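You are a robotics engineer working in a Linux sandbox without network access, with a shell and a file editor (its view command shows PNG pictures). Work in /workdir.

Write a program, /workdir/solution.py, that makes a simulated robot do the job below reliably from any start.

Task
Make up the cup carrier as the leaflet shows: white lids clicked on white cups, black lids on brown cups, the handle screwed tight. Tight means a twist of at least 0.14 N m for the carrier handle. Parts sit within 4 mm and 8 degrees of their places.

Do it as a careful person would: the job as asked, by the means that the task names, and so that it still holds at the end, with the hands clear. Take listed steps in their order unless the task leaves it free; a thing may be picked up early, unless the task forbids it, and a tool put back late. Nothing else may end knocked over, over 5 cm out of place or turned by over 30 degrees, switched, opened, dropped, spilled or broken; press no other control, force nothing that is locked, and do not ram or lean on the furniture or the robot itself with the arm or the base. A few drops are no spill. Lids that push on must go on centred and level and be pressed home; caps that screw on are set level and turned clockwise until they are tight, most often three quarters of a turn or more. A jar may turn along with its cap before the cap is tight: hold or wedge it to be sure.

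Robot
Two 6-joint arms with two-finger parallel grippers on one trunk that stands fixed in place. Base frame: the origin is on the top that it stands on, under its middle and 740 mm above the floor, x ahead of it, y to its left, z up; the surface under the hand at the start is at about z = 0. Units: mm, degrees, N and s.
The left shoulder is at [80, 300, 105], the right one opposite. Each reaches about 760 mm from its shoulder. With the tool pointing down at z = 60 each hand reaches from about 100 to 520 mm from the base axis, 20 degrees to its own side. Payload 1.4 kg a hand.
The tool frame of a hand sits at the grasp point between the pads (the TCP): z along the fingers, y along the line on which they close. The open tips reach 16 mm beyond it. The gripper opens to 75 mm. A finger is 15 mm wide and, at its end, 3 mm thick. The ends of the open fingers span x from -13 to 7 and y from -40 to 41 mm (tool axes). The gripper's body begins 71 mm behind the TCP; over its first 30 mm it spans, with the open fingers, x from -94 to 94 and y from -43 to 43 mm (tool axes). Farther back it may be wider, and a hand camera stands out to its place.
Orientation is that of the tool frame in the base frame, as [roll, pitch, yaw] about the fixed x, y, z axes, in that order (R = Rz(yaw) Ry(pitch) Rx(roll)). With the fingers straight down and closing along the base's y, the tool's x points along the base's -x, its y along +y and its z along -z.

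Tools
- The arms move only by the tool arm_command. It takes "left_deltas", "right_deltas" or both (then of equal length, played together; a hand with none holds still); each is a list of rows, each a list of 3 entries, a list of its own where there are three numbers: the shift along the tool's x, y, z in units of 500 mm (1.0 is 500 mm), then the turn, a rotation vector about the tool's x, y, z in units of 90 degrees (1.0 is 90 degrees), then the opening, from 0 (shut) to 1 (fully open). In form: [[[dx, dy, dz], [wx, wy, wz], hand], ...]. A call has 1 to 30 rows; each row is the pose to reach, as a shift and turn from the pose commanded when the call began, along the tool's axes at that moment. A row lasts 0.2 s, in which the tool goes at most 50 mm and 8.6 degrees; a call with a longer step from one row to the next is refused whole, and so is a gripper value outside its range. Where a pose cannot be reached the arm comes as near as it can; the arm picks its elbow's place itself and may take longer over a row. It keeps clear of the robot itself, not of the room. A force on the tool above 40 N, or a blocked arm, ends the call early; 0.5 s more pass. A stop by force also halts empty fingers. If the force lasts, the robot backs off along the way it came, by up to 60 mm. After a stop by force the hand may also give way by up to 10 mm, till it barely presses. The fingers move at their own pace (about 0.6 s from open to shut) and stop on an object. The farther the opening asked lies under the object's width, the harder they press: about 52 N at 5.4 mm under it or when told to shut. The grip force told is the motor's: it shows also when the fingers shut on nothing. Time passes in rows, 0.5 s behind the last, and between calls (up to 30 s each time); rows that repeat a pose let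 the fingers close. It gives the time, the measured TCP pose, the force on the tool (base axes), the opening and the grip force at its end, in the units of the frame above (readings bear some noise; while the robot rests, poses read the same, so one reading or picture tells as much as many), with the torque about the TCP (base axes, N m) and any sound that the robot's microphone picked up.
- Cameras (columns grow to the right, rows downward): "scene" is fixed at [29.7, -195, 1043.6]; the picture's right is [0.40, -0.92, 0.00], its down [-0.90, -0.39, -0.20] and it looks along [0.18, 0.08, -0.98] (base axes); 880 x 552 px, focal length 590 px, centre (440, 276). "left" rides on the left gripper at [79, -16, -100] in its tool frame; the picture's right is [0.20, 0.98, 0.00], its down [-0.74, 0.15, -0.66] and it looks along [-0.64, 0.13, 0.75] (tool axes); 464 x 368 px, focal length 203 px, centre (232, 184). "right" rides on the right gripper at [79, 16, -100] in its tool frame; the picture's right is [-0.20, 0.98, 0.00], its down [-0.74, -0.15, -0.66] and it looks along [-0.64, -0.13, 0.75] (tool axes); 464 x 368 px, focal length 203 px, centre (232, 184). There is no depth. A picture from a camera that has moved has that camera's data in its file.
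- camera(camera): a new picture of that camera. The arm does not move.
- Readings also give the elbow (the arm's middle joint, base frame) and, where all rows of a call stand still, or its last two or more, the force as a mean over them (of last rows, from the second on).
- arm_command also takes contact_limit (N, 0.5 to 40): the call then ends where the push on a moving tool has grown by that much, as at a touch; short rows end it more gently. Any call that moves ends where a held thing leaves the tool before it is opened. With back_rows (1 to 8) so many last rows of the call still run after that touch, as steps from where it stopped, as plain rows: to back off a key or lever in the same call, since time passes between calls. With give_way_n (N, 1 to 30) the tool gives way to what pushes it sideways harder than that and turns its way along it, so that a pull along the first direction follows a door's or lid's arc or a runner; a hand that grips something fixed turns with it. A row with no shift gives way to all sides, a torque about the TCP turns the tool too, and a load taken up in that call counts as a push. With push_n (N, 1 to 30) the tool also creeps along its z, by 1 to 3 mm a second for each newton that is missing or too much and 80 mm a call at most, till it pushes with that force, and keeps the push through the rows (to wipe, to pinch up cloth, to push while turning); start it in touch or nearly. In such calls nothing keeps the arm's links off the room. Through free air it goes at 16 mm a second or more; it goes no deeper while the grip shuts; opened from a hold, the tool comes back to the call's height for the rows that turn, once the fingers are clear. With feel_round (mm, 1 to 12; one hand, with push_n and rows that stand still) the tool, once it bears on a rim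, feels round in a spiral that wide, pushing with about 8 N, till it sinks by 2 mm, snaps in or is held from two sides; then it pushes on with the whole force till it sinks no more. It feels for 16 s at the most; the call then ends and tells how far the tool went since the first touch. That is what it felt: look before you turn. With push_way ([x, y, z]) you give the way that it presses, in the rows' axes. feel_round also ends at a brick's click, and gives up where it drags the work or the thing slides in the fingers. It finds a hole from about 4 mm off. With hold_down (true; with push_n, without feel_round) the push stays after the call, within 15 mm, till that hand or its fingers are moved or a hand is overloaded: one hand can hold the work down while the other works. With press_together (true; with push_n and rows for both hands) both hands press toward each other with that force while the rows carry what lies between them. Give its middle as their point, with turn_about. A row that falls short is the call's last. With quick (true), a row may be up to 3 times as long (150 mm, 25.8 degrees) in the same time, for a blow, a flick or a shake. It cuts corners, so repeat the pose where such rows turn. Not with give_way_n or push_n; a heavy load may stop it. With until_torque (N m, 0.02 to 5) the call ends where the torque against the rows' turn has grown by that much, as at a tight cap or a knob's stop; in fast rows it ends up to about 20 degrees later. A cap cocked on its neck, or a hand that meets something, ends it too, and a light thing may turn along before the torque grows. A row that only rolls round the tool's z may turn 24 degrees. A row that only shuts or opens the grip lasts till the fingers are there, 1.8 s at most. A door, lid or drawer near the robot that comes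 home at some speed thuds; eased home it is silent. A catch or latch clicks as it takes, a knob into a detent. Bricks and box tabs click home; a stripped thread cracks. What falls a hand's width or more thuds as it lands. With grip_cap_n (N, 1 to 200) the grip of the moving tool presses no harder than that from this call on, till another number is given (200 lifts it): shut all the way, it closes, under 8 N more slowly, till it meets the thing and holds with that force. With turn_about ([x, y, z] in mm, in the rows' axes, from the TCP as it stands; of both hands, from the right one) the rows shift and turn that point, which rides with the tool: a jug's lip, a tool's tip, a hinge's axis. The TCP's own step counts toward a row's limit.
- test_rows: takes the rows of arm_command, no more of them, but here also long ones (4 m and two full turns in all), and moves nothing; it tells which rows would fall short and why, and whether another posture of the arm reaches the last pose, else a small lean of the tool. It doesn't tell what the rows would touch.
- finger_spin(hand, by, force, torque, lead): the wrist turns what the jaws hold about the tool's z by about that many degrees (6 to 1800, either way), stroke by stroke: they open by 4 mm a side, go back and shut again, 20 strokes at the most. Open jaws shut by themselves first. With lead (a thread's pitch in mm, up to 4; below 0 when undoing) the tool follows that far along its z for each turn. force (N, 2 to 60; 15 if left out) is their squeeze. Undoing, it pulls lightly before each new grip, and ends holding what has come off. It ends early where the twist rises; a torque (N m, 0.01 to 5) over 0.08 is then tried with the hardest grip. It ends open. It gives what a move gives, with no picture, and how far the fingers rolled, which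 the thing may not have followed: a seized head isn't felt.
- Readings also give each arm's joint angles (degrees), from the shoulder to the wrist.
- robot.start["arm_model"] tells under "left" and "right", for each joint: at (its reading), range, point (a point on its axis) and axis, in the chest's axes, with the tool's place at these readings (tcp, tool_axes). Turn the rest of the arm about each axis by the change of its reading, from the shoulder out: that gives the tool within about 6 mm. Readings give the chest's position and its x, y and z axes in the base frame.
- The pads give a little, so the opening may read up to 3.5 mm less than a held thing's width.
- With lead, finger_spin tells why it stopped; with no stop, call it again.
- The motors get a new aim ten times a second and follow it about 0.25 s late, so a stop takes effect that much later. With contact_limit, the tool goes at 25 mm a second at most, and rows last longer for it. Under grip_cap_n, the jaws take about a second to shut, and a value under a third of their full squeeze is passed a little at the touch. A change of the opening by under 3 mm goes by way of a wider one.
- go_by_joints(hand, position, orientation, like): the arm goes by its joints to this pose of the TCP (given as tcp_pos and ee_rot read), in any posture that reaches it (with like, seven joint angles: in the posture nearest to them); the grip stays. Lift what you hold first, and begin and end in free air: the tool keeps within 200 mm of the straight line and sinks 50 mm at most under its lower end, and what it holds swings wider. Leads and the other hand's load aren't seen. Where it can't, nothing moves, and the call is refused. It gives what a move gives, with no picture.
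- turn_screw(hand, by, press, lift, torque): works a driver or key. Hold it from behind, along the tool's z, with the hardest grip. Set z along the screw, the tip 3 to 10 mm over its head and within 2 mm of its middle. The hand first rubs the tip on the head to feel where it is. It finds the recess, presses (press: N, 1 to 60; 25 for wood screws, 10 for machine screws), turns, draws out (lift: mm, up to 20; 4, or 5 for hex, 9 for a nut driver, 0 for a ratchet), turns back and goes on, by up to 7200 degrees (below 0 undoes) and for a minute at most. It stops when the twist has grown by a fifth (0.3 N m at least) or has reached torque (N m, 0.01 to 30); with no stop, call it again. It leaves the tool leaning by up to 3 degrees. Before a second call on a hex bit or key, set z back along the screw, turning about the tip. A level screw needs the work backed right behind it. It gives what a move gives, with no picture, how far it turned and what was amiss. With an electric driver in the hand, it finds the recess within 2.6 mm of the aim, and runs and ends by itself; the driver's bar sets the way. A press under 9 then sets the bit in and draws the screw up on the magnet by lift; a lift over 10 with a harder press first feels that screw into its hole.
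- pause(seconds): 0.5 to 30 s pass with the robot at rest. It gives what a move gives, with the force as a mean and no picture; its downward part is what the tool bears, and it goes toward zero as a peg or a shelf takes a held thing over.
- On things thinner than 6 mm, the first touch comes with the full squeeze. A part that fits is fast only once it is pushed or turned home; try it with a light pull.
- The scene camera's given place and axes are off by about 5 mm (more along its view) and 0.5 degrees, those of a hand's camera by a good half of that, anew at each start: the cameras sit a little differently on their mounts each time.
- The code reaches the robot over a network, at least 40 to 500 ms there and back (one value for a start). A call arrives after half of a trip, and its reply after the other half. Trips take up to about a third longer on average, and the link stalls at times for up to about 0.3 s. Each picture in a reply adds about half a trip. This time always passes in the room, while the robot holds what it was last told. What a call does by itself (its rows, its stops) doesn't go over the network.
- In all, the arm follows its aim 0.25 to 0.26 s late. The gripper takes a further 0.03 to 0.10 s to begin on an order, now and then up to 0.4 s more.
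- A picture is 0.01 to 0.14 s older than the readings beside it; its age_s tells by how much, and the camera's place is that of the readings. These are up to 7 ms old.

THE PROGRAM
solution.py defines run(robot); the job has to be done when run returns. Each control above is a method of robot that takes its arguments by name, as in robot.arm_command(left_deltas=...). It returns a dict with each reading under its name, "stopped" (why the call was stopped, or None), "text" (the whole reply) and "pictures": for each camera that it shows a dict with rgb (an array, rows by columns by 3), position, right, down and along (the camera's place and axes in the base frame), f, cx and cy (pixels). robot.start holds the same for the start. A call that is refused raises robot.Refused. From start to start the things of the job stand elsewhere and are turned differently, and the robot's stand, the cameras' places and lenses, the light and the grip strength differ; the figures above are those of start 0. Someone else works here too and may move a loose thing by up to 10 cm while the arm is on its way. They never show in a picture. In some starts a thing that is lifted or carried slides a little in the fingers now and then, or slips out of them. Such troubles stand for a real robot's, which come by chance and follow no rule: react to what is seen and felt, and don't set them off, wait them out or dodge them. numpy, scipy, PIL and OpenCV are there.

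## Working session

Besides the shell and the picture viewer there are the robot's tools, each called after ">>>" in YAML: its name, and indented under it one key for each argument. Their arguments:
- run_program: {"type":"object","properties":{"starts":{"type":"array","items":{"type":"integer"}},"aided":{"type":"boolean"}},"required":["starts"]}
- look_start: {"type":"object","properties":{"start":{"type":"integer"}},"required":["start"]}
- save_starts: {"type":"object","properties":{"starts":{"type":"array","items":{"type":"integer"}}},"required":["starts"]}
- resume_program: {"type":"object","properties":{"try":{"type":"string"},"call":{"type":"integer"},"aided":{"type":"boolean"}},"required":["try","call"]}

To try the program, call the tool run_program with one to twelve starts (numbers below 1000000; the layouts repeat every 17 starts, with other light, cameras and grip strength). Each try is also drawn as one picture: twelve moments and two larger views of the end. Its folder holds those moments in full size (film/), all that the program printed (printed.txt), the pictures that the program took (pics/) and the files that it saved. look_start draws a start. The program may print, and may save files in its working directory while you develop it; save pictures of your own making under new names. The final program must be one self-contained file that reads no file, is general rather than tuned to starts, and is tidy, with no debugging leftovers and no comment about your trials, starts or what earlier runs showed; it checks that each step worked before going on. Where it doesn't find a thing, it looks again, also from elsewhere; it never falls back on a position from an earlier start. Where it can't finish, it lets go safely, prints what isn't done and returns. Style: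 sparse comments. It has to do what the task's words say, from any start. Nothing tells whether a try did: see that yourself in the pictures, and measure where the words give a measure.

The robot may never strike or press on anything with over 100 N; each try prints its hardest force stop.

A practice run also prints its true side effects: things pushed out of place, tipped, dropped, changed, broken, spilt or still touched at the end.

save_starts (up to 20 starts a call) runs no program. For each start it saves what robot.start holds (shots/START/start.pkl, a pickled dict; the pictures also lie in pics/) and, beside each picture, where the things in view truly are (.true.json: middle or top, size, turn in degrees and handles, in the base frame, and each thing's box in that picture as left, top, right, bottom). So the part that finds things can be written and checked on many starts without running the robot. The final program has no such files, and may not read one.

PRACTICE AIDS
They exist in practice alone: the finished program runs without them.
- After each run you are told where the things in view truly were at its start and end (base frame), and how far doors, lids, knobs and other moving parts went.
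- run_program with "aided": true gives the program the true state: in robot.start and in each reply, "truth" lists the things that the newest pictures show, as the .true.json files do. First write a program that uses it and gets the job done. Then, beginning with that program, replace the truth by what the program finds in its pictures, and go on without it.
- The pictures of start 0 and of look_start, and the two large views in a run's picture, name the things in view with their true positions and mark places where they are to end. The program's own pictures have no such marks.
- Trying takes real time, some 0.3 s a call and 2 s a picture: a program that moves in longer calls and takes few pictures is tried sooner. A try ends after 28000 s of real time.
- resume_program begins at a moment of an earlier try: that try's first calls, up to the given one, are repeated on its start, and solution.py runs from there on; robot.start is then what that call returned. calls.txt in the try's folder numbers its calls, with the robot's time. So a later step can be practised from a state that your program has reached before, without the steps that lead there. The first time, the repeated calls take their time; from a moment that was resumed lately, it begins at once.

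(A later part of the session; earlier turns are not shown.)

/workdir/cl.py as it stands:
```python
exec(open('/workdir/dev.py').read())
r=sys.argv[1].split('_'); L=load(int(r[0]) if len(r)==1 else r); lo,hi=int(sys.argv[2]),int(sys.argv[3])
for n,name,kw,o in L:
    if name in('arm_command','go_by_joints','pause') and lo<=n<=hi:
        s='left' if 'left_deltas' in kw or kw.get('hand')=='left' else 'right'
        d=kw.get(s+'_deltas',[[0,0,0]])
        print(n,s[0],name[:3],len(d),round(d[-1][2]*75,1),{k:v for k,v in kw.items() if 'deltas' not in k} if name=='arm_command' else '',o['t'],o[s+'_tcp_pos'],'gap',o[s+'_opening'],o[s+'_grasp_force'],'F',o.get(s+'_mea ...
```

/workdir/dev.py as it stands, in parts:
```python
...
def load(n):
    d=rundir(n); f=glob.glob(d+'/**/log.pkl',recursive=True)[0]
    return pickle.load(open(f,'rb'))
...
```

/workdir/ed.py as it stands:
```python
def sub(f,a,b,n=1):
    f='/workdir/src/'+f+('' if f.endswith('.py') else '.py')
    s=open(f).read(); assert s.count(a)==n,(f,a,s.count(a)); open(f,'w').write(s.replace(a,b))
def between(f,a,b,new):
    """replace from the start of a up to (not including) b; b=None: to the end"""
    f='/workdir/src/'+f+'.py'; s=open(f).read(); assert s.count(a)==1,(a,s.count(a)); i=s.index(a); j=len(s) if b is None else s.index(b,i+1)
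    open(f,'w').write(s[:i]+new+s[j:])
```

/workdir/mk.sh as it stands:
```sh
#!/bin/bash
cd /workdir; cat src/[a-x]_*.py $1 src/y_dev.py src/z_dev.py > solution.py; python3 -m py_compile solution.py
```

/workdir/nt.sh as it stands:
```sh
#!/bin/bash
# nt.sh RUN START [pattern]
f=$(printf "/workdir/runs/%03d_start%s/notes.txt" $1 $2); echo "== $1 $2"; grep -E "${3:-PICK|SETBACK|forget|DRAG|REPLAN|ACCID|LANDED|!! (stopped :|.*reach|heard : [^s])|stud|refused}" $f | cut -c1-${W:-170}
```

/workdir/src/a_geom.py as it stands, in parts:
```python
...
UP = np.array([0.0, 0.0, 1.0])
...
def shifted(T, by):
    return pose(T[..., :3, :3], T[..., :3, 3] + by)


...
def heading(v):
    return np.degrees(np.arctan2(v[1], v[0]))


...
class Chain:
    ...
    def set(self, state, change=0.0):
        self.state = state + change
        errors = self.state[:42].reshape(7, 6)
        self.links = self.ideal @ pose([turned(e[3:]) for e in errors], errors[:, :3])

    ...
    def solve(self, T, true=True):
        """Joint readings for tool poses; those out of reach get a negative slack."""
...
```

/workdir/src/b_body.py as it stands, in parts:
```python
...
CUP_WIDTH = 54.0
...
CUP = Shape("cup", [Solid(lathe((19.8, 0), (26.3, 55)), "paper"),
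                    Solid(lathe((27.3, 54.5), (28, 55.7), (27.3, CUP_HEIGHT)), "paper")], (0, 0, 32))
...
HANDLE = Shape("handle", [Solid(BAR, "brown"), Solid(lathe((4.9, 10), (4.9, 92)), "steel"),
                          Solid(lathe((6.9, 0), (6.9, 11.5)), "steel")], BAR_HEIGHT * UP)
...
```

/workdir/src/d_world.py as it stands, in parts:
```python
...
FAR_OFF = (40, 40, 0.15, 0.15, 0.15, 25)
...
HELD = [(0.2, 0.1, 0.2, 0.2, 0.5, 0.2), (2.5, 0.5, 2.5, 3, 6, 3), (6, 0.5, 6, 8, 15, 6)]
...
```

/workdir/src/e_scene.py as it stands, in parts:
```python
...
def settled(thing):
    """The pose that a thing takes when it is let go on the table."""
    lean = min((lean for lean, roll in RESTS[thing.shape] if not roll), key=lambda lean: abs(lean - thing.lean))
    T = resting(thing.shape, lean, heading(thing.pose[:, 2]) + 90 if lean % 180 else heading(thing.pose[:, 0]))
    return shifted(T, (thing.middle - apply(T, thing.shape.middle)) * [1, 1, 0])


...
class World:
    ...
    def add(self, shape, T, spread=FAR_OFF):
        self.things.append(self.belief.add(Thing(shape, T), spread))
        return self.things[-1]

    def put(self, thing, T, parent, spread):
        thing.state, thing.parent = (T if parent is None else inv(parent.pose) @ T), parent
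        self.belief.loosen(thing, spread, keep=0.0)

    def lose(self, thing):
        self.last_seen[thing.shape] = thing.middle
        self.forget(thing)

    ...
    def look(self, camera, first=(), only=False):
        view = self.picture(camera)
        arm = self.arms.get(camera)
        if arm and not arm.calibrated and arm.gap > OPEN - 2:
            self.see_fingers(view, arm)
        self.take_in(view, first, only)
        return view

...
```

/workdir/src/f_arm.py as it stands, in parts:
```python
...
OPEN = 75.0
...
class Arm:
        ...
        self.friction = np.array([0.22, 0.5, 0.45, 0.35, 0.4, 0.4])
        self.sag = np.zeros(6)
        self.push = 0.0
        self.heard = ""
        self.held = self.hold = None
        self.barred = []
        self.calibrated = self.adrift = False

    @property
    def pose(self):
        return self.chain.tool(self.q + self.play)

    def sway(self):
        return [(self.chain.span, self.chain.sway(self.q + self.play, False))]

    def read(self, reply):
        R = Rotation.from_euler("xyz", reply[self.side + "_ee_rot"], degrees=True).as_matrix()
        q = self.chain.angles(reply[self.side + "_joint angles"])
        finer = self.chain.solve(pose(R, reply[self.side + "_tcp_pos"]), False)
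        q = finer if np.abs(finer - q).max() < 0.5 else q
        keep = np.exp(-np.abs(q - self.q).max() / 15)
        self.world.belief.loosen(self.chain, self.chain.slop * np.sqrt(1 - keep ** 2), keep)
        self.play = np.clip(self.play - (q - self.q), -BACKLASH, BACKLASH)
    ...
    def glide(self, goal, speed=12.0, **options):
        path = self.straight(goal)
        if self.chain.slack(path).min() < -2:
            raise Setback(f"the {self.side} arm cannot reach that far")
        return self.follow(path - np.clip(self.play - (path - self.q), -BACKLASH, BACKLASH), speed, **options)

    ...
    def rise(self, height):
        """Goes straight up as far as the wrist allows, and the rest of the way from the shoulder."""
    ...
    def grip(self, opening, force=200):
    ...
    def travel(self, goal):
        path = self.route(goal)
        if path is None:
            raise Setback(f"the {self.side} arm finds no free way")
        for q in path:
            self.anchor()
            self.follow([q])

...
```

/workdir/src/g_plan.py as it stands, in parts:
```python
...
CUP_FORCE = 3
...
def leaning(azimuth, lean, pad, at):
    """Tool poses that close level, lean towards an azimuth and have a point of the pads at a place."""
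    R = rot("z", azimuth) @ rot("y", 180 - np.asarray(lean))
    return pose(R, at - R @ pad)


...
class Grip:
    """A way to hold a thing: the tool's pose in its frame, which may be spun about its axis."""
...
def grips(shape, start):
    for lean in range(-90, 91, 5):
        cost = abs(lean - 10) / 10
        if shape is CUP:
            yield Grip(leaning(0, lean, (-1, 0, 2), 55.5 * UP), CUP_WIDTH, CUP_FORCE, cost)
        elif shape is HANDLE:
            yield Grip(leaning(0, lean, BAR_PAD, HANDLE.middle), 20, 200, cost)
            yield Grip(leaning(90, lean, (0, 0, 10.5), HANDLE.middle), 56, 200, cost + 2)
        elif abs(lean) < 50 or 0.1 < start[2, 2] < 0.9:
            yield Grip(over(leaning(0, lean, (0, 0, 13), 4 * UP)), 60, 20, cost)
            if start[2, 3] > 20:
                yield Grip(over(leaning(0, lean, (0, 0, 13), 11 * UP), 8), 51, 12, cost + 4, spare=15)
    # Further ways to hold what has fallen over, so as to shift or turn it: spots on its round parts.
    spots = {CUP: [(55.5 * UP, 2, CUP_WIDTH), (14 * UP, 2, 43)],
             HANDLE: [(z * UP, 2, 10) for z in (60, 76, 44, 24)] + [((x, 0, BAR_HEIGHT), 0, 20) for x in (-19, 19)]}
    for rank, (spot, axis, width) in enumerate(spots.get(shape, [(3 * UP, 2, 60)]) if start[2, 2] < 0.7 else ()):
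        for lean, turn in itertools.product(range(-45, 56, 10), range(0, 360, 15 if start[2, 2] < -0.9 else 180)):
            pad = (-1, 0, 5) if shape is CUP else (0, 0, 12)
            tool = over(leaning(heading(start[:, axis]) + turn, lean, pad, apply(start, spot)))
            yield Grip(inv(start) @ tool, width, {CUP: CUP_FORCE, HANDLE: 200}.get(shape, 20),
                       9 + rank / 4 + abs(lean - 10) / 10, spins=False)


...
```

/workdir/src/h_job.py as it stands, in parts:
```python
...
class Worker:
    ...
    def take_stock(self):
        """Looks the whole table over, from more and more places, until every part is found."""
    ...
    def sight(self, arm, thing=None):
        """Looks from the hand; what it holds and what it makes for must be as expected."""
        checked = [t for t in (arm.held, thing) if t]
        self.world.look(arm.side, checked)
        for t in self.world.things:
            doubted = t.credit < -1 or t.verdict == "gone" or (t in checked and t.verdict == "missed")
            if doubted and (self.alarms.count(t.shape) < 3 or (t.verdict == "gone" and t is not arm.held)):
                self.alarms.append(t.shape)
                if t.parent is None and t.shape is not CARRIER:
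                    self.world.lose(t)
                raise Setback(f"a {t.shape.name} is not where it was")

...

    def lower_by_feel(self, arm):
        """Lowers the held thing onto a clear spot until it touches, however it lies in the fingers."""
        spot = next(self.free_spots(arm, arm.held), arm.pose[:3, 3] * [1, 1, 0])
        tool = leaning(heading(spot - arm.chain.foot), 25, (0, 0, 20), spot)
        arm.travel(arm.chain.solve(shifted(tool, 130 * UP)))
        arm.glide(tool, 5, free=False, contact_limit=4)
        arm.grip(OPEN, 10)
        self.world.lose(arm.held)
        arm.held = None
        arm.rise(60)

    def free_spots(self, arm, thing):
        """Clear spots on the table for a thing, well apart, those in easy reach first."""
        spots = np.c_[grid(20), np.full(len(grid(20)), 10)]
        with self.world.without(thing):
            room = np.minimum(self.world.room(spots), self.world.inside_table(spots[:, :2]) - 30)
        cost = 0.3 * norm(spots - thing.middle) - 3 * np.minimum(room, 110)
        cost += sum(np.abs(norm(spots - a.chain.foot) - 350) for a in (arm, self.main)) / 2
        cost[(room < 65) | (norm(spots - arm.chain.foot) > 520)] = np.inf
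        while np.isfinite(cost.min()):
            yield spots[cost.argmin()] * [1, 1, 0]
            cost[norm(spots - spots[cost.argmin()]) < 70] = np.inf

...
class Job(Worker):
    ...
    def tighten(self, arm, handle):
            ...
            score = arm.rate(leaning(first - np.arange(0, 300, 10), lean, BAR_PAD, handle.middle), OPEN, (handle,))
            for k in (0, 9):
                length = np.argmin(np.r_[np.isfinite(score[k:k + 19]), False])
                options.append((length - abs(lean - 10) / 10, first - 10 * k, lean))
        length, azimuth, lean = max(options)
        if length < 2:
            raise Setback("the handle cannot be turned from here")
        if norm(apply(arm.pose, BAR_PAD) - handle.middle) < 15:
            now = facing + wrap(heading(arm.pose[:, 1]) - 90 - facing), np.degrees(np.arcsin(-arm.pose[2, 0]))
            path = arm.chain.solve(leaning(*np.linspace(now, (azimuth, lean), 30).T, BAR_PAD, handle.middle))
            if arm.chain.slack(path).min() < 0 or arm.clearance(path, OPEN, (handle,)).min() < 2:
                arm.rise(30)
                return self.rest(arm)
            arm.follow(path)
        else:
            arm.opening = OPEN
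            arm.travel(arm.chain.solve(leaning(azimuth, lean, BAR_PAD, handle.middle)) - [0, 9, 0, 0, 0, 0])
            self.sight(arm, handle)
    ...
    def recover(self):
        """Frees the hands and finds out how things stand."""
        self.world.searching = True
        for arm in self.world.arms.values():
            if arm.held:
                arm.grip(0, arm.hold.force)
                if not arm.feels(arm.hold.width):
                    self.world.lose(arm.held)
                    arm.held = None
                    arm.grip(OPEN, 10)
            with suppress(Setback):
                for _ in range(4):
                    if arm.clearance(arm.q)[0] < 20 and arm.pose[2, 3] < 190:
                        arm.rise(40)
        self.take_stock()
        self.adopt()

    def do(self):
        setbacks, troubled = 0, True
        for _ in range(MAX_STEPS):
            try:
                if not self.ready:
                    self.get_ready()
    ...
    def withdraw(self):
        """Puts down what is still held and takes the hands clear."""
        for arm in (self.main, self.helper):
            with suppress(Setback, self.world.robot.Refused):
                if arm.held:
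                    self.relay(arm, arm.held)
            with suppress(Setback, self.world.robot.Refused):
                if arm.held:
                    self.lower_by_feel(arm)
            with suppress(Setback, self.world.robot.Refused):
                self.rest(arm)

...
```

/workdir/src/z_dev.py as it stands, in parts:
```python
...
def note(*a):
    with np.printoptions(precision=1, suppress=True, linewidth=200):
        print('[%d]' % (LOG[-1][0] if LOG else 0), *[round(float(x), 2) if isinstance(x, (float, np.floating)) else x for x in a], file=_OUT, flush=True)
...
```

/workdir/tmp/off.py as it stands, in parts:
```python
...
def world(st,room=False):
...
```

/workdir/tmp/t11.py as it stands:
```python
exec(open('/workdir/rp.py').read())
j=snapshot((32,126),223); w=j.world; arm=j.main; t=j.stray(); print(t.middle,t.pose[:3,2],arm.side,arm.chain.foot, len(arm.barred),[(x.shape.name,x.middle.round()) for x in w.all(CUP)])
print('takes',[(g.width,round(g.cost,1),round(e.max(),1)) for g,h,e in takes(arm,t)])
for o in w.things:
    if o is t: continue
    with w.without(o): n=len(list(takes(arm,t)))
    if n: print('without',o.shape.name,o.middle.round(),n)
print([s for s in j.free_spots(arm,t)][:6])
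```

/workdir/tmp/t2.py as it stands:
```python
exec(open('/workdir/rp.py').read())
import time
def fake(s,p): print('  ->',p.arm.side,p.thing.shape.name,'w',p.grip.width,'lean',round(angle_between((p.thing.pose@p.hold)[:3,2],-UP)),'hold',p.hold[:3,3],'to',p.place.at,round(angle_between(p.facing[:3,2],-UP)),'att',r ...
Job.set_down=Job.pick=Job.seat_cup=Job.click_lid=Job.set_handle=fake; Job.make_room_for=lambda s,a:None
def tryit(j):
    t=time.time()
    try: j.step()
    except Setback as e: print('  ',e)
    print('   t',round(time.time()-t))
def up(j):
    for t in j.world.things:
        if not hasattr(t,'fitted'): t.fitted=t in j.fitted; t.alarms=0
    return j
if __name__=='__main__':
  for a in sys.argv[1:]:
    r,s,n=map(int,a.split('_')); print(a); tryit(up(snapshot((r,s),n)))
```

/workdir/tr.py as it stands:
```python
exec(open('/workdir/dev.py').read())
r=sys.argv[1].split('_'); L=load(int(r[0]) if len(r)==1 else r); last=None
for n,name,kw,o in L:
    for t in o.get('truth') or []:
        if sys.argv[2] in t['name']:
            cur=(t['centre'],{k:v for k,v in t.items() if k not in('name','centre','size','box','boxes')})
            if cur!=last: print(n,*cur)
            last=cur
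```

```bash
cd /workdir; python3 - <<'E'
from ed import *
sub('g_plan','''            yield Grip(leaning(0, lean, (-1, 0, 2), 55.5 * UP), CUP_WIDTH, CUP_FORCE, cost)
''','''            yield Grip(leaning(0, lean, (-1, 0, 2), 55.5 * UP), CUP_WIDTH, CUP_FORCE, cost)
            if start[2, 2] < 0.97:
                yield Grip(leaning(0, lean, (0, 0, 7), 55.5 * UP), CUP_WIDTH, CUP_FORCE, cost + 12, spare=11)
''')
E
./mk.sh; python3 tmp/t11.py; python3 tmp/t2.py 32_126_223 29_9_443; python3 tr.py 32_126 "tasting cup" | awk '$1>=119 && $1<=121' | grep -v "35.0\]"
```

```text
[431.84 194.3   53.07] [-0.56  0.61  0.56] left [ 60. 300.   0.] 0 [('cup', array([542., 249.,  32.])), ('cup', array([433., 105.,  38.])), ('cup', array([356., 192.,  38.])), ('cup', array([432., 194.,  53.]))]
takes [(54.0, 13.5, np.float64(-21.1)), (54.0, 14.0, np.float64(-19.5)), (54.0, 14.5, np.float64(-18.0)), (54.0, 15.0, np.float64(-16.8)), (54.0, 15.5, np.float64(-15.7)), (54.0, 16.0, np.float64(-14.8)), (54.0, 16.5, np.float64(-14.1)), (54.0, 17.0, np.float64(-13.6)), (54.0, 17.5, np.float64(-13.9)), (54.0, 18.0, np.float64(-16.2)), (54.0, 18.5, np.float64(-22.2))]
without carrier [395. 149.  34.] 16
without cup [542. 249.  32.] 11
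without cup [433. 105.  38.] 11
without cup [356. 192.  38.] 35
without lid [  64. -133.    7.] 11
without lid [255.  33.   7.] 11
without lid [ 244. -105.    7.] 11
without block [124. -51.  10.] 11
without handle [153. -22. 100.] 11
without lid [ 42. 134.   7.] 11
[array([400., 360.,   0.]), array([380., 440.,   0.]), array([460., 400.,   0.]), array([380., 520.,   0.]), array([320., 400.,   0.]), array([440., 480.,   0.])]
32_126_223
  -> left cup w 54.0 lean 26 hold [ 0.45 -3.47 61.56] to [438.46 187.     6.42] 30 att 0 -43.9
   t 1
29_9_443
   there is no way to take the cup
   t 2
119 [530.0, 250.0, 29.0] {'yaw': -40.0, 'tilt': 0, 'foot_top_z': [0.0, 57.0]}
119 [373.0, 399.0, 29.0] {'yaw': 164.0, 'tilt': 0, 'foot_top_z': [0.0, 57.0]}
120 [530.0, 250.0, 29.0] {'yaw': -40.0, 'tilt': 0, 'foot_top_z': [0.0, 57.0]}
121 [530.0, 250.0, 29.0] {'yaw': -40.0, 'tilt': 0, 'foot_top_z': [0.0, 57.0]}
```

```bash
cd /workdir; python3 - <<'E'
from ed import *
between('h_job','    def lower_by_feel(self, arm):','    def free_spots','''    def hold_over_table(self, arm):
        """Takes the held thing over a clear spot; returns the tool pose that has the fingertips just off the table."""
        spot = next(self.free_spots(arm, arm.held), arm.pose[:3, 3] * [1, 1, 0])
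        tool = leaning(heading(spot - arm.chain.foot), np.clip(arm.lean, 10, 40), (0, 0, 20), spot)
        arm.travel(arm.chain.solve(shifted(tool, (125 if arm.held.shape is HANDLE else 80) * UP)))
        return tool

    def lower_by_feel(self, arm, tool):
        """Lowers the held thing until it touches, however it lies in the fingers, and lets it go."""
        arm.glide(tool, 5, free=False, contact_limit=4)
        arm.grip(OPEN, 10)
        self.world.put(arm.held, settled(arm.held), None, FAR_OFF)
        self.world.lose(arm.held)
        arm.held = None
        arm.rise(120)

''')
sub('h_job','''                    self.lower_by_feel(arm)
''','''                    self.lower_by_feel(arm, self.hold_over_table(arm))
''')
sub('h_job','''            doubted = t.credit < -1 or t.verdict == "gone" or (t in checked and t.verdict == "missed")
            if doubted and (self.alarms.count(t.shape) < 3 or (t.verdict == "gone" and t is not arm.held)):
''','''            gone = t.verdict == "gone" or (t is arm.held and t.credit < -1)
            doubted = t.credit < -1 or (t in checked and t.verdict == "missed")
            if gone or (doubted and self.alarms.count(t.shape) < 3):
''')
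sub('h_job','''                        arm.rise(40)
        self.take_stock()
''','''                        arm.rise(40)
            if arm.held and arm.held.verdict in ("missed", "gone"):
                tool = self.hold_over_table(arm)
                self.world.look(arm.side, [arm.held])
                if arm.held.verdict != "seen":
                    note("LOWER", arm.held.shape.name)  # dev
                    self.lower_by_feel(arm, tool)
        self.take_stock()
''')
sub('h_job','''np.degrees(np.arcsin(-arm.pose[2, 0]))
''','''arm.lean
''')
sub('f_arm','''    def sway(self):
        return [(self.chain.span, self.chain.sway(self.q + self.play, False))]
''','''    @property
    def lean(self):
        return np.degrees(np.arcsin(-self.pose[2, 0]))

    def sway(self):
        return [(self.chain.span, self.chain.sway(self.q + self.play, False))]
''')
E
cat tmp/acc3.py; cat > tmp/acc4.py <<'E'

# harness: the held thing is "not seen" once for a cup, a lid and the handle
_DONE = set()
_refit = World.refit
def _blind(self, view, thing, spreads):
    if thing.freedom is HELD and thing.shape not in _DONE and (thing.shape is not CUP or sum(t.fitted for t in self.things) >= 1):
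        return "missed"
    return _refit(self, view, thing, spreads)
World.refit = _blind
_low = Worker.lower_by_feel
def _lower(self, arm, tool):
    _DONE.add(arm.held.shape); _low(self, arm, tool)
Worker.lower_by_feel = _lower
E
./mk.sh tmp/acc4.py
```

```text
QUOTA = {'cup': 2, 'lid': 0, 'handle': 0}
_bring = Worker.bring
_ACC = {}
def _accident_bring(self, plan, last):
    rng = _ACC.setdefault('rng', np.random.default_rng(int(self.world.robot.start['pictures']['scene']['rgb'].sum()) + 1 if 'scene' in self.world.robot.start['pictures'] else 5))
    arm, n = plan.arm, len(self.open_places())
    if plan.place.base and _ACC.get(n, 0) < QUOTA[plan.thing.shape.name]:
        _ACC[n] = _ACC.get(n, 0) + 1
        path = arm.route(arm.chain.solve(plan.tool(plan.place.lift)))
        if path:
            qs = np.vstack([line(a, b, 0.5) for a, b in zip([arm.q, *path], path)])
            at = (arm.chain.tool(qs) @ arm.held.state)[:, :3, 3]
            near = np.flatnonzero(norm((at - self.carrier.at)[:, :2]) < 115)
            if rng.random() < 0.4 or not len(near):
                arm.follow(path); arm.glide(plan.tool(rng.uniform(last + 10, plan.place.lift)))
            else:
                k = rng.choice(near); arm.follow([*qs[:k:6], qs[k]])
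            note('ACCIDENT', arm.held.shape.name, apply(inv(self.carrier.pose), arm.held.at), arm.held.lean)
            arm.grip(OPEN)
            raise Setback('test drop')
    return _bring(self, plan, last)
Worker.bring = _accident_bring
def _no_stroke(self, arm, handle, push):
    self.release(arm, self.carrier); handle.fitted = True
Job.stroke = _no_stroke
_find = Worker.find_parts
def _find2(self, *a):
    had = list(self.world.things); _find(self, *a)
    if _ACC:
        for t in self.world.things:
            if t not in had:
                tr = [x for _, n, _, o in LOG[-12:] if n == 'camera' for x in (o.get('truth') or []) if t.shape.name in x['name']]
                c = apply(t.pose, [0, 0, {'handle': 55, 'cup': 28.5, 'lid': 8.5}.get(t.shape.name, 10)])
                if tr:
                    x = min(tr, key=lambda x: norm(c - x['centre']))
                    note('LANDED', t.shape.name, apply(inv(self.carrier.pose), x['centre']), x.get('tilt'), 'mine', c - x['centre'], int(t.lean))
Worker.find_parts = _find2
_places = Job.places
Job.places = lambda self: _places(self)[:4]
```

>>> run_program:
  starts: [126,119,120,121]
  aided: true

```text
start 126: the program ran to its end; ended at 474 s after 305 calls; force stops 0; side effects: none; picture: runs/033_start126/film.png
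truly, at the start (base frame, mm): cup carrier middle [383.0, 150.0, 24.0], turned 86.0 degrees; tasting cup middle [152.0, 169.0, 29.0], turned 31.0 degrees; tasting cup middle [530.0, 250.0, 29.0], turned -40.0 degrees; tasting cup middle [695.0, 264.0, 29.0], turned -98.0 degrees; tasting cup middle [373.0, 399.0, 29.0], turned 163.0 degrees; sip lid middle [31.0, 136.0, 9.0], turned 133.0 degrees; sip lid middle [243.0, 34.0, 9.0], turned -170.0 degrees; sip lid middle [53.0, -130.0, 9.0], turned -177.0 degrees; sip lid middle [232.0, -104.0, 9.0], turned -54.0 degrees; carrier handle middle [142.0, -20.0, 55.0], turned 24.0 degrees; leaflet middle [535.0, -65.0, 133.0], turned -132.0 degrees; peg block middle [113.0, -50.0, 13.0], turned -119.0 degrees
truly, at the end (base frame, mm): cup carrier middle [383.0, 150.0, 24.0], turned 86.0 degrees; tasting cup middle [345.0, 194.0, 35.0], turned 24.0 degrees; tasting cup middle [341.0, 113.0, 35.0], turned -78.0 degrees; tasting cup middle [421.0, 107.0, 35.0], turned -83.0 degrees; tasting cup middle [426.0, 189.0, 35.0], turned 98.0 degrees; sip lid middle [31.0, 136.0, 9.0], turned 133.0 degrees; sip lid middle [243.0, 34.0, 9.0], turned -170.0 degrees; sip lid middle [-1.0, -134.0, 9.0], turned -163.0 degrees; sip lid middle [232.0, -104.0, 9.0], turned -54.0 degrees; carrier handle middle [142.0, -20.0, 55.0], turned 24.0 degrees; peg block middle [113.0, -50.0, 13.0], turned -119.0 degrees; leaflet middle [535.0, -65.0, 133.0], turned -132.0 degrees
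Looking again: a cup is not where it was
Looking again: a lid is not where it was
Looking again: the left arm stopped: stopped in row 13 (left hand): the held thing left the tool; the commanded pose is now the measured one
Looking again: the left arm finds no free way
Looking again: the left arm stopped: out of reach
Looking again: the left arm stopped: out of reach
Looking again: the left arm stopped: out of reach
Looking again: the left arm stopped: out of reach
Looking again: the left arm stopped: out of reach
Looking again: the left arm stopped: out of reach
Looking again: the left arm stopped: out of reach
Looking again: the left arm stopped: out of reach
Looking again: the left arm stopped: out of reach
Looking again: the left arm stopped: out of reach
Looking again: the left arm stopped: out of reach
Looking again: the left arm stopped: out of reach
Looking again: the left arm stopped: out of reach
Looking again: the left arm finds no free way
Looking again: the left arm finds no free way
Not done: white lid, white lid, black lid, black lid, brown handle
cpu 47

start 119: the program ran to its end; ended at 1397 s after 695 calls; force stops 0; side effects: none; picture: runs/033_start119/film.png
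truly, at the start (base frame, mm): cup carrier middle [268.0, -162.0, 24.0], turned 64.0 degrees; tasting cup middle [112.0, -67.0, 29.0], turned -27.0 degrees; tasting cup middle [50.0, 89.0, 29.0], turned 94.0 degrees; tasting cup middle [428.0, -91.0, 29.0], turned 165.0 degrees; tasting cup middle [348.0, -16.0, 29.0], turned -47.0 degrees; sip lid middle [484.0, -459.0, 9.0], turned 70.0 degrees; sip lid middle [428.0, -264.0, 9.0], turned -9.0 degrees; sip lid middle [292.0, -407.0, 9.0], turned -21.0 degrees; sip lid middle [602.0, -269.0, 9.0], turned 57.0 degrees; carrier handle middle [497.0, -168.0, 55.0], turned 6.0 degrees; peg block middle [583.0, -392.0, 13.0], turned -45.0 degrees; leaflet middle [522.0, 77.0, 133.0], turned -47.0 degrees
truly, at the end (base frame, mm): cup carrier middle [270.0, -161.0, 24.0], turned 61.0 degrees; tasting cup middle [253.0, -104.0, 35.0], turned -50.0 degrees; tasting cup middle [213.0, -178.0, 35.0], turned 79.0 degrees; tasting cup middle [287.0, -216.0, 35.0], turned 152.0 degrees; tasting cup middle [326.0, -144.0, 35.0], turned -74.0 degrees; sip lid middle [287.0, -216.0, 67.0], turned 114.0 degrees; sip lid middle [326.0, -144.0, 67.0], turned 23.0 degrees; sip lid middle [253.0, -104.0, 67.0], turned 28.0 degrees; sip lid middle [213.0, -178.0, 67.0], turned 68.0 degrees; carrier handle middle [270.0, -161.0, 94.0], turned 47.0 degrees; leaflet middle [522.0, 77.0, 133.0], turned -47.0 degrees; peg block middle [583.0, -392.0, 13.0], turned -45.0 degrees
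Looking again: a cup is not where it was
Looking again: a lid is not where it was
Looking again: a lid is not where it was
Looking again: a handle is not where it was
The carrier is made up.
cpu 115

start 120: the program ran to its end; ended at 1412 s after 689 calls; force stops 0; side effects: none; picture: runs/033_start120/film.png
truly, at the start (base frame, mm): cup carrier middle [320.0, -214.0, 24.0], turned -44.0 degrees; tasting cup middle [208.0, -118.0, 29.0], turned 101.0 degrees; tasting cup middle [132.0, 70.0, 29.0], turned -86.0 degrees; tasting cup middle [292.0, -34.0, 29.0], turned -131.0 degrees; tasting cup middle [206.0, 16.0, 29.0], turned 20.0 degrees; sip lid middle [491.0, -235.0, 9.0], turned 138.0 degrees; sip lid middle [260.0, -377.0, 9.0], turned -177.0 degrees; sip lid middle [477.0, -427.0, 9.0], turned 94.0 degrees; sip lid middle [643.0, -290.0, 9.0], turned -108.0 degrees; carrier handle middle [579.0, -452.0, 55.0], turned 54.0 degrees; peg block middle [556.0, -504.0, 13.0], turned -66.0 degrees; leaflet middle [464.0, 41.0, 133.0], turned -45.0 degrees
truly, at the end (base frame, mm): cup carrier middle [322.0, -212.0, 24.0], turned -48.0 degrees; tasting cup middle [265.0, -210.0, 35.0], turned 21.0 degrees; tasting cup middle [323.0, -154.0, 35.0], turned 159.0 degrees; tasting cup middle [381.0, -215.0, 35.0], turned -143.0 degrees; tasting cup middle [318.0, -270.0, 35.0], turned -47.0 degrees; sip lid middle [381.0, -215.0, 67.0], turned 174.0 degrees; sip lid middle [323.0, -154.0, 67.0], turned -146.0 degrees; sip lid middle [265.0, -210.0, 67.0], turned 108.0 degrees; sip lid middle [318.0, -270.0, 67.0], turned -127.0 degrees; carrier handle middle [322.0, -212.0, 94.0], turned 117.0 degrees; leaflet middle [464.0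, 41.0, 133.0], turned -45.0 degrees; peg block middle [556.0, -504.0, 13.0], turned -66.0 degrees
Looking again: a cup is not where it was
Looking again: a lid is not where it was
Looking again: a lid is not where it was
Looking again: a handle is not where it was
The carrier is made up.
cpu 98

start 121: the program ran to its end; ended at 1297 s after 666 calls; force stops 0; side effects: none; picture: runs/033_start121/film.png
truly, at the start (base frame, mm): cup carrier middle [251.0, -155.0, 24.0], turned -116.0 degrees; tasting cup middle [81.0, -80.0, 29.0], turned -150.0 degrees; tasting cup middle [353.0, 46.0, 29.0], turned 31.0 degrees; tasting cup middle [50.0, 104.0, 29.0], turned 134.0 degrees; tasting cup middle [144.0, -23.0, 29.0], turned -28.0 degrees; sip lid middle [519.0, -158.0, 9.0], turned 4.0 degrees; sip lid middle [287.0, -347.0, 9.0], turned -49.0 degrees; sip lid middle [450.0, -444.0, 9.0], turned -123.0 degrees; sip lid middle [669.0, -137.0, 9.0], turned 114.0 degrees; carrier handle middle [477.0, -205.0, 55.0], turned -116.0 degrees; peg block middle [583.0, -392.0, 13.0], turned -45.0 degrees; leaflet middle [513.0, 111.0, 133.0], turned -42.0 degrees
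truly, at the end (base frame, mm): cup carrier middle [253.0, -153.0, 24.0], turned -118.0 degrees; tasting cup middle [237.0, -98.0, 35.0], turned 121.0 degrees; tasting cup middle [309.0, -136.0, 35.0], turned -16.0 degrees; tasting cup middle [270.0, -209.0, 35.0], turned 110.0 degrees; sip lid middle [270.0, -209.0, 67.0], turned 22.0 degrees; sip lid middle [309.0, -136.0, 67.0], turned -9.0 degrees; sip lid middle [237.0, -98.0, 67.0], turned -10.0 degrees; sip lid middle [199.0, -170.0, 67.0], turned 76.0 degrees; carrier handle middle [253.0, -153.0, 94.0], turned -122.0 degrees; leaflet middle [513.0, 111.0, 133.0], turned -42.0 degrees; peg block middle [583.0, -392.0, 13.0], turned -45.0 degrees
Looking again: a cup is not where it was
Looking again: a lid is not where it was
Looking again: a lid is not where it was
Looking again: a handle is not where it was
The carrier is made up.
cpu 83
```

```bash
cd /workdir; W=260 ./nt.sh 33 126 "PICK|SETBACK|DRAG|REPLAN|LOWER|anchor|!! [^h]" | tail -42 | head -24; n=$(grep -m1 "held thing left" runs/033_start126/notes.txt | tr -d '[' | cut -d']' -f1); echo $n; python3 cl.py 33_126 $((n-18)) $((n+22)) | cut -c1-170; python3 - <<E
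import pickle
L=pickle.load(open('/workdir/runs/033_start126/log.pkl','rb'))
for k,name,kw,o in L:
    if name in('arm_command','go_by_joints') and $n-4<=k<=$n+14: print(k,o['left_joint angles'],o['left_ee_rot'])
E
for s in 119 120 121; do ./nt.sh 33 $s "LOWER|found" | tail -n +11 | cut -c1-100; done
```

```text
[278]   !! left hand out of reach, approached as far as the arm can : row 1 (row 1: the arm would meet the robot's body; short by 21.0 mm and 3.0 degrees)
[278] SETBACK the left arm stopped: out of reach []
[279]   !! left hand out of reach, approached as far as the arm can : row 1 (row 1: the arm would meet the robot's body; short by 5.0 mm and 1.0 degrees)
[280]   !! left hand out of reach, approached as far as the arm can : row 1 (row 1: the arm would meet the robot's body; short by 16.0 mm and 3.0 degrees)
[280] SETBACK the left arm stopped: out of reach []
[281]   !! left hand out of reach, approached as far as the arm can : row 1 (row 1: the arm would meet the robot's body; short by 5.0 mm and 1.0 degrees)
[282]   !! left hand out of reach, approached as far as the arm can : row 1 (row 1: the arm would meet the robot's body; short by 17.0 mm and 3.0 degrees)
[282] SETBACK the left arm stopped: out of reach []
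[283]   !! left hand out of reach, approached as far as the arm can : row 1 (row 1: the arm would meet the robot's body; short by 5.0 mm and 1.0 degrees)
[284]   !! left hand out of reach, approached as far as the arm can : row 1 (row 1: the arm would meet the robot's body; short by 19.0 mm and 3.0 degrees)
[284] SETBACK the left arm stopped: out of reach []
[285]   !! left hand out of reach, approached as far as the arm can : row 1 (row 1: the arm would meet the robot's body; short by 5.0 mm and 1.0 degrees)
[286]   !! left hand out of reach, approached as far as the arm can : row 1 (row 1: the arm would meet the robot's body; short by 18.0 mm and 3.0 degrees)
[286] SETBACK the left arm stopped: out of reach []
[287]   !! left hand out of reach, approached as far as the arm can : row 1 (row 1: the arm would meet the robot's body; short by 6.0 mm and 1.0 degrees)
[288]   !! left hand out of reach, approached as far as the arm can : row 1 (row 1: the arm would meet the robot's body; short by 18.0 mm and 3.0 degrees)
[288] SETBACK the left arm stopped: out of reach []
[289]   !! left hand out of reach, approached as far as the arm can : row 2 (row 2: the arm would meet the robot's body; short by 6.0 mm and 0.0 degrees)
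[290]   !! left hand out of reach, approached as far as the arm can : row 1 (row 1: the arm would meet the robot's body; short by 23.0 mm and 4.0 degrees)
[290] SETBACK the left arm stopped: out of reach []
[291]   !! left hand out of reach, approached as far as the arm can : row 3 (row 3: the arm would meet the robot's body; short by 5.0 mm and 0.0 degrees)
[293]   !! left hand out of reach, approached as far as the arm can : row 1 (row 1: the arm would meet the robot's body; short by 14.0 mm and 2.0 degrees)
[293] SETBACK the left arm stopped: out of reach []
[294]   !! left hand out of reach, approached as far as the arm can : row 1 (row 1: the arm would meet the robot's body; short by 5.0 mm and 0.0 degrees)
270
252 l arm 16 75.0 {} 395.5 [60.9, -113.2, 71.8] gap 74.9 0.0 F [0.52, 0.18, 0.33] -0.01  
254 l arm 6 75.0 {} 398.3 [58.4, -117.9, 50.2] gap 74.9 0.0 F [-0.03, 0.11, 0.73] 0.02  
256 l arm 6 75.0 {} 401.0 [59.5, -118.1, 28.9] gap 74.9 0.0 F [0.23, -0.31, 0.61] -0.01  
258 l arm 4 75.0 {} 403.4 [60.9, -118.3, 22.3] gap 74.9 0.0 F [-0.87, -0.63, 1.6] 0.05  
259 l arm 4 75.0 {} 405.0 [58.9, -118.1, 22.4] gap 74.9 0.1 F [0.1, -0.03, 2.03] -0.02  
260 l arm 4 75.0 {} 406.5 [60.2, -118.1, 22.4] gap 74.9 0.0 F [-0.42, 0.82, 2.14] 0.0  
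261 l arm 4 75.0 {} 408.1 [60.2, -118.1, 22.4] gap 74.9 0.0 F [-0.16, 0.88, 1.16] 0.01  
262 l arm 4 75.0 {} 409.7 [60.2, -118.1, 22.4] gap 74.9 0.0 F [-0.25, 0.59, 1.5] 0.01  
263 l arm 4 75.0 {} 411.2 [60.3, -118.1, 22.4] gap 74.9 0.0 F [-0.46, -0.83, 2.11] 0.04  
264 l arm 2 0.0 {'grip_cap_n': 20} 413.2 [60.6, -116.8, 22.3] gap 59.4 18.2 F [-0.13, 1.06, 0.79] -0.01  
265 l arm 2 0.0 {} 414.3 [60.6, -116.8, 22.3] gap 59.4 17.4 F [-0.24, 1.43, 1.28] -0.01  
266 l arm 9 0.0 {} 416.9 [63.3, -114.0, 69.1] gap 59.4 17.6 F [-0.2, 0.11, -0.48] 0.02  
268 l arm 2 0.0 {'grip_cap_n': 20} 418.8 [63.4, -114.1, 69.3] gap 59.4 17.7 F [-0.4, -0.24, -0.5] 0.03  
269 l arm 2 0.0 {} 419.9 [63.4, -114.1, 69.4] gap 59.4 17.4 F [-0.15, -0.4, -0.61] 0.03  
270 l arm 27 0.0 {} 423.1 [4.7, -114.9, 81.2] gap 44.5 0.0 F [0.5, 0.4, 0.3] 0.0  stopped in row 13 (left hand): the held thing left the tool;
271 l arm 2 0.0 {'grip_cap_n': 20} 424.3 [5.0, -114.9, 81.2] gap 20.3 0.2 F [-0.24, -0.09, 0.12] 0.01  
272 l arm 2 0.0 {} 425.5 [5.5, -115.1, 81.0] gap 0.2 38.7 F [-0.2, 0.46, 0.06] -0.02  
273 l arm 2 75.0 {'grip_cap_n': 10} 427.2 [5.6, -114.9, 81.1] gap 74.9 0.3 F [-0.11, 0.2, 0.2] -0.01  
274 l arm 8 75.0 {} 429.6 [7.2, -112.6, 117.5] gap 74.9 0.0 F [0.47, 2.16, -0.73] 0.0  
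275 l arm 8 75.0 {} 431.4 [8.5, -112.9, 147.8] gap 74.9 0.2 F [1.2, 2.3, -0.8] 0.06  
276 r arm 10 75.0 {} 434.2 [236.1, -220.2, 210.7] gap 75.0 0.0 F [-0.36, -0.5, -0.89] 0.01  
277 l arm 8 75.0 {} 436.1 [8.7, -112.9, 152.6] gap 74.9 0.1 F [0.6, -0.1, 0.6] 0.01  
278 l arm 16 75.0 {} 437.3 [8.3, -112.9, 152.5] gap 74.9 0.1 F [-0.5, 1.8, -0.5] -0.02  
279 l arm 8 75.0 {} 438.2 [8.3, -113.0, 152.5] gap 74.9 0.1 F [0.4, 0.7, -1.0] 0.01  
280 l arm 17 75.0 {} 439.6 [8.3, -113.0, 152.5] gap 74.9 0.0 F [0.6, 2.1, -1.3] 0.0  
281 l arm 8 75.0 {} 440.6 [8.3, -113.0, 152.5] gap 74.9 0.1 F [0.6, 1.2, -0.5] 0.0  
282 l arm 17 75.0 {} 442.0 [8.3, -113.1, 152.5] gap 74.9 0.1 F [-0.2, 1.0, -0.6] 0.0  
283 l arm 8 75.0 {} 442.9 [8.3, -113.1, 152.5] gap 74.9 0.1 F [0.4, 0.9, -0.1] 0.03  
284 l arm 17 75.0 {} 444.3 [8.3, -113.1, 152.6] gap 74.9 0.0 F [0.5, 1.9, -0.7] -0.01  
285 l arm 8 75.0 {} 445.3 [8.3, -113.1, 152.6] gap 74.9 0.1 F [0.6, 1.1, -0.7] 0.01  
286 l arm 17 75.0 {} 446.7 [8.3, -113.2, 152.6] gap 74.9 0.0 F [0.2, 1.2, -0.2] -0.01  
287 l arm 8 75.0 {} 447.6 [8.3, -113.2, 152.6] gap 74.9 0.1 F [0.4, 1.0, -1.3] 0.0  
288 l arm 17 75.0 {} 449.0 [8.4, -113.2, 152.6] gap 74.9 0.0 F [-0.1, 1.5, -0.9] -0.01  
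289 l arm 8 75.0 {} 450.1 [8.1, -113.6, 158.8] gap 74.9 0.0 F [0.2, 2.3, -1.6] 0.02  
290 l arm 15 75.0 {} 451.6 [8.1, -113.7, 158.8] gap 74.9 0.0 F [-0.1, 2.1, -1.2] -0.01  
291 l arm 9 75.0 {} 453.0 [7.4, -114.1, 167.0] gap 74.9 0.1 F [1.0, 1.4, 0.1] -0.01  
292 r arm 7 75.0 {} 455.1 [215.8, -187.8, 206.9] gap 75.0 0.0 F [0.23, -0.42, -0.01] 0.0  
266 [93.1, 29.6, 0.0, 79.1, 64.3, 112.2, 65.2] [177.1, 23.0, 152.8]
268 [93.1, 29.6, 0.0, 79.0, 64.3, 112.2, 65.1] [177.1, 23.0, 152.8]
269 [93.1, 29.6, 0.0, 79.0, 64.3, 112.2, 65.1] [177.1, 23.0, 152.8]
270 [98.8, 28.0, 0.0, 78.8, 59.8, 102.4, 38.5] [178.8, 18.1, 120.9]
271 [98.8, 28.0, 0.0, 78.8, 59.9, 102.4, 38.6] [178.8, 18.1, 121.1]
272 [98.7, 28.0, 0.0, 78.8, 59.9, 102.4, 38.7] [178.8, 18.1, 121.3]
273 [98.7, 28.0, 0.0, 78.8, 60.0, 102.5, 38.7] [178.8, 18.1, 121.3]
274 [98.5, 28.1, 0.0, 70.2, 68.8, 102.5, 38.8] [178.4, 17.8, 121.5]
275 [98.4, 29.7, 0.0, 61.0, 76.7, 102.5, 38.7] [178.3, 17.6, 121.4]
276 [98.4, 29.7, 0.0, 61.0, 76.7, 102.5, 38.7] [178.3, 17.6, 121.4]
277 [98.4, 30.3, 0.0, 58.8, 78.5, 102.6, 38.8] [178.1, 17.5, 121.5]
278 [98.4, 30.4, 0.0, 58.7, 78.5, 102.6, 38.8] [178.1, 17.5, 121.5]
279 [98.4, 30.4, 0.0, 58.7, 78.5, 102.6, 38.8] [178.1, 17.5, 121.5]
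280 [98.4, 30.4, 0.0, 58.7, 78.5, 102.6, 38.8] [178.1, 17.5, 121.5]
281 [98.4, 30.4, 0.0, 58.7, 78.5, 102.6, 38.8] [178.1, 17.5, 121.5]
282 [98.4, 30.4, 0.0, 58.7, 78.5, 102.6, 38.8] [178.1, 17.5, 121.5]
283 [98.4, 30.4, 0.0, 58.7, 78.5, 102.6, 38.8] [178.1, 17.5, 121.5]
284 [98.4, 30.4, 0.0, 58.7, 78.5, 102.6, 38.8] [178.1, 17.5, 121.5]
[39]   found handle [ 497.7 -168.4  100. ] 0 True 0.35 ssssssss 0.92
[46]   found handle [ 497.7 -168.2   99.9] 0 True 0.46 sssssssssss 0.93
[112] LOWER cup
[133]   found cup [179.6  35.5  32. ] 0 True 0.98 ss 0.85
[253] LOWER lid
[272]   found lid [ 339.8 -480.3    7. ] 0 True 1.03 sssss 0.89
[349] LOWER lid
[368]   found lid [ 418.6 -298.8    7. ] 0 True 0.82 ssss 0.94
[455] LOWER handle
[475]   found handle [ 412.6 -299.4  100. ] 0 True 0.86 ssss 0.93
[22]   found cup [290.4 -31.4  32. ] 0 True 0.57 sssss 0.76
[92] LOWER cup
[112]   found cup [ 335.  -495.9   32. ] 0 True 0.63 sssss 0.77
[240] LOWER lid
[259]   found lid [ 377.6 -439.1    7. ] 0 True 1.01 sssss 0.73
[267]   found lid [ 377.3 -439.2    6.9] 0 True 1.02 ssssssss 0.73
[347] LOWER lid
[366]   found lid [ 379.3 -438.8    6.9] 0 True 0.79 sssss 0.95
[447] LOWER handle
[467]   found handle [ 373.  -437.1  100. ] 0 True 0.82 sssss 0.94
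[22]   found cup [340.6  45.9  32. ] 0 True 0.53 sssss 0.87
[91] LOWER cup
[112]   found cup [179.   99.9  32. ] 0 True 0.94 ss 0.87
[225] LOWER lid
[244]   found lid [ 379.8 -439.2    6.9] 0 True 1.01 sssss 0.83
[326] LOWER lid
[345]   found lid [ 394.5 -380.     7. ] 0 True 0.86 sssss 0.93
[430] LOWER handle
[450]   found handle [ 412.4 -259.6  100. ] 0 True 0.94 sssss 0.95
```

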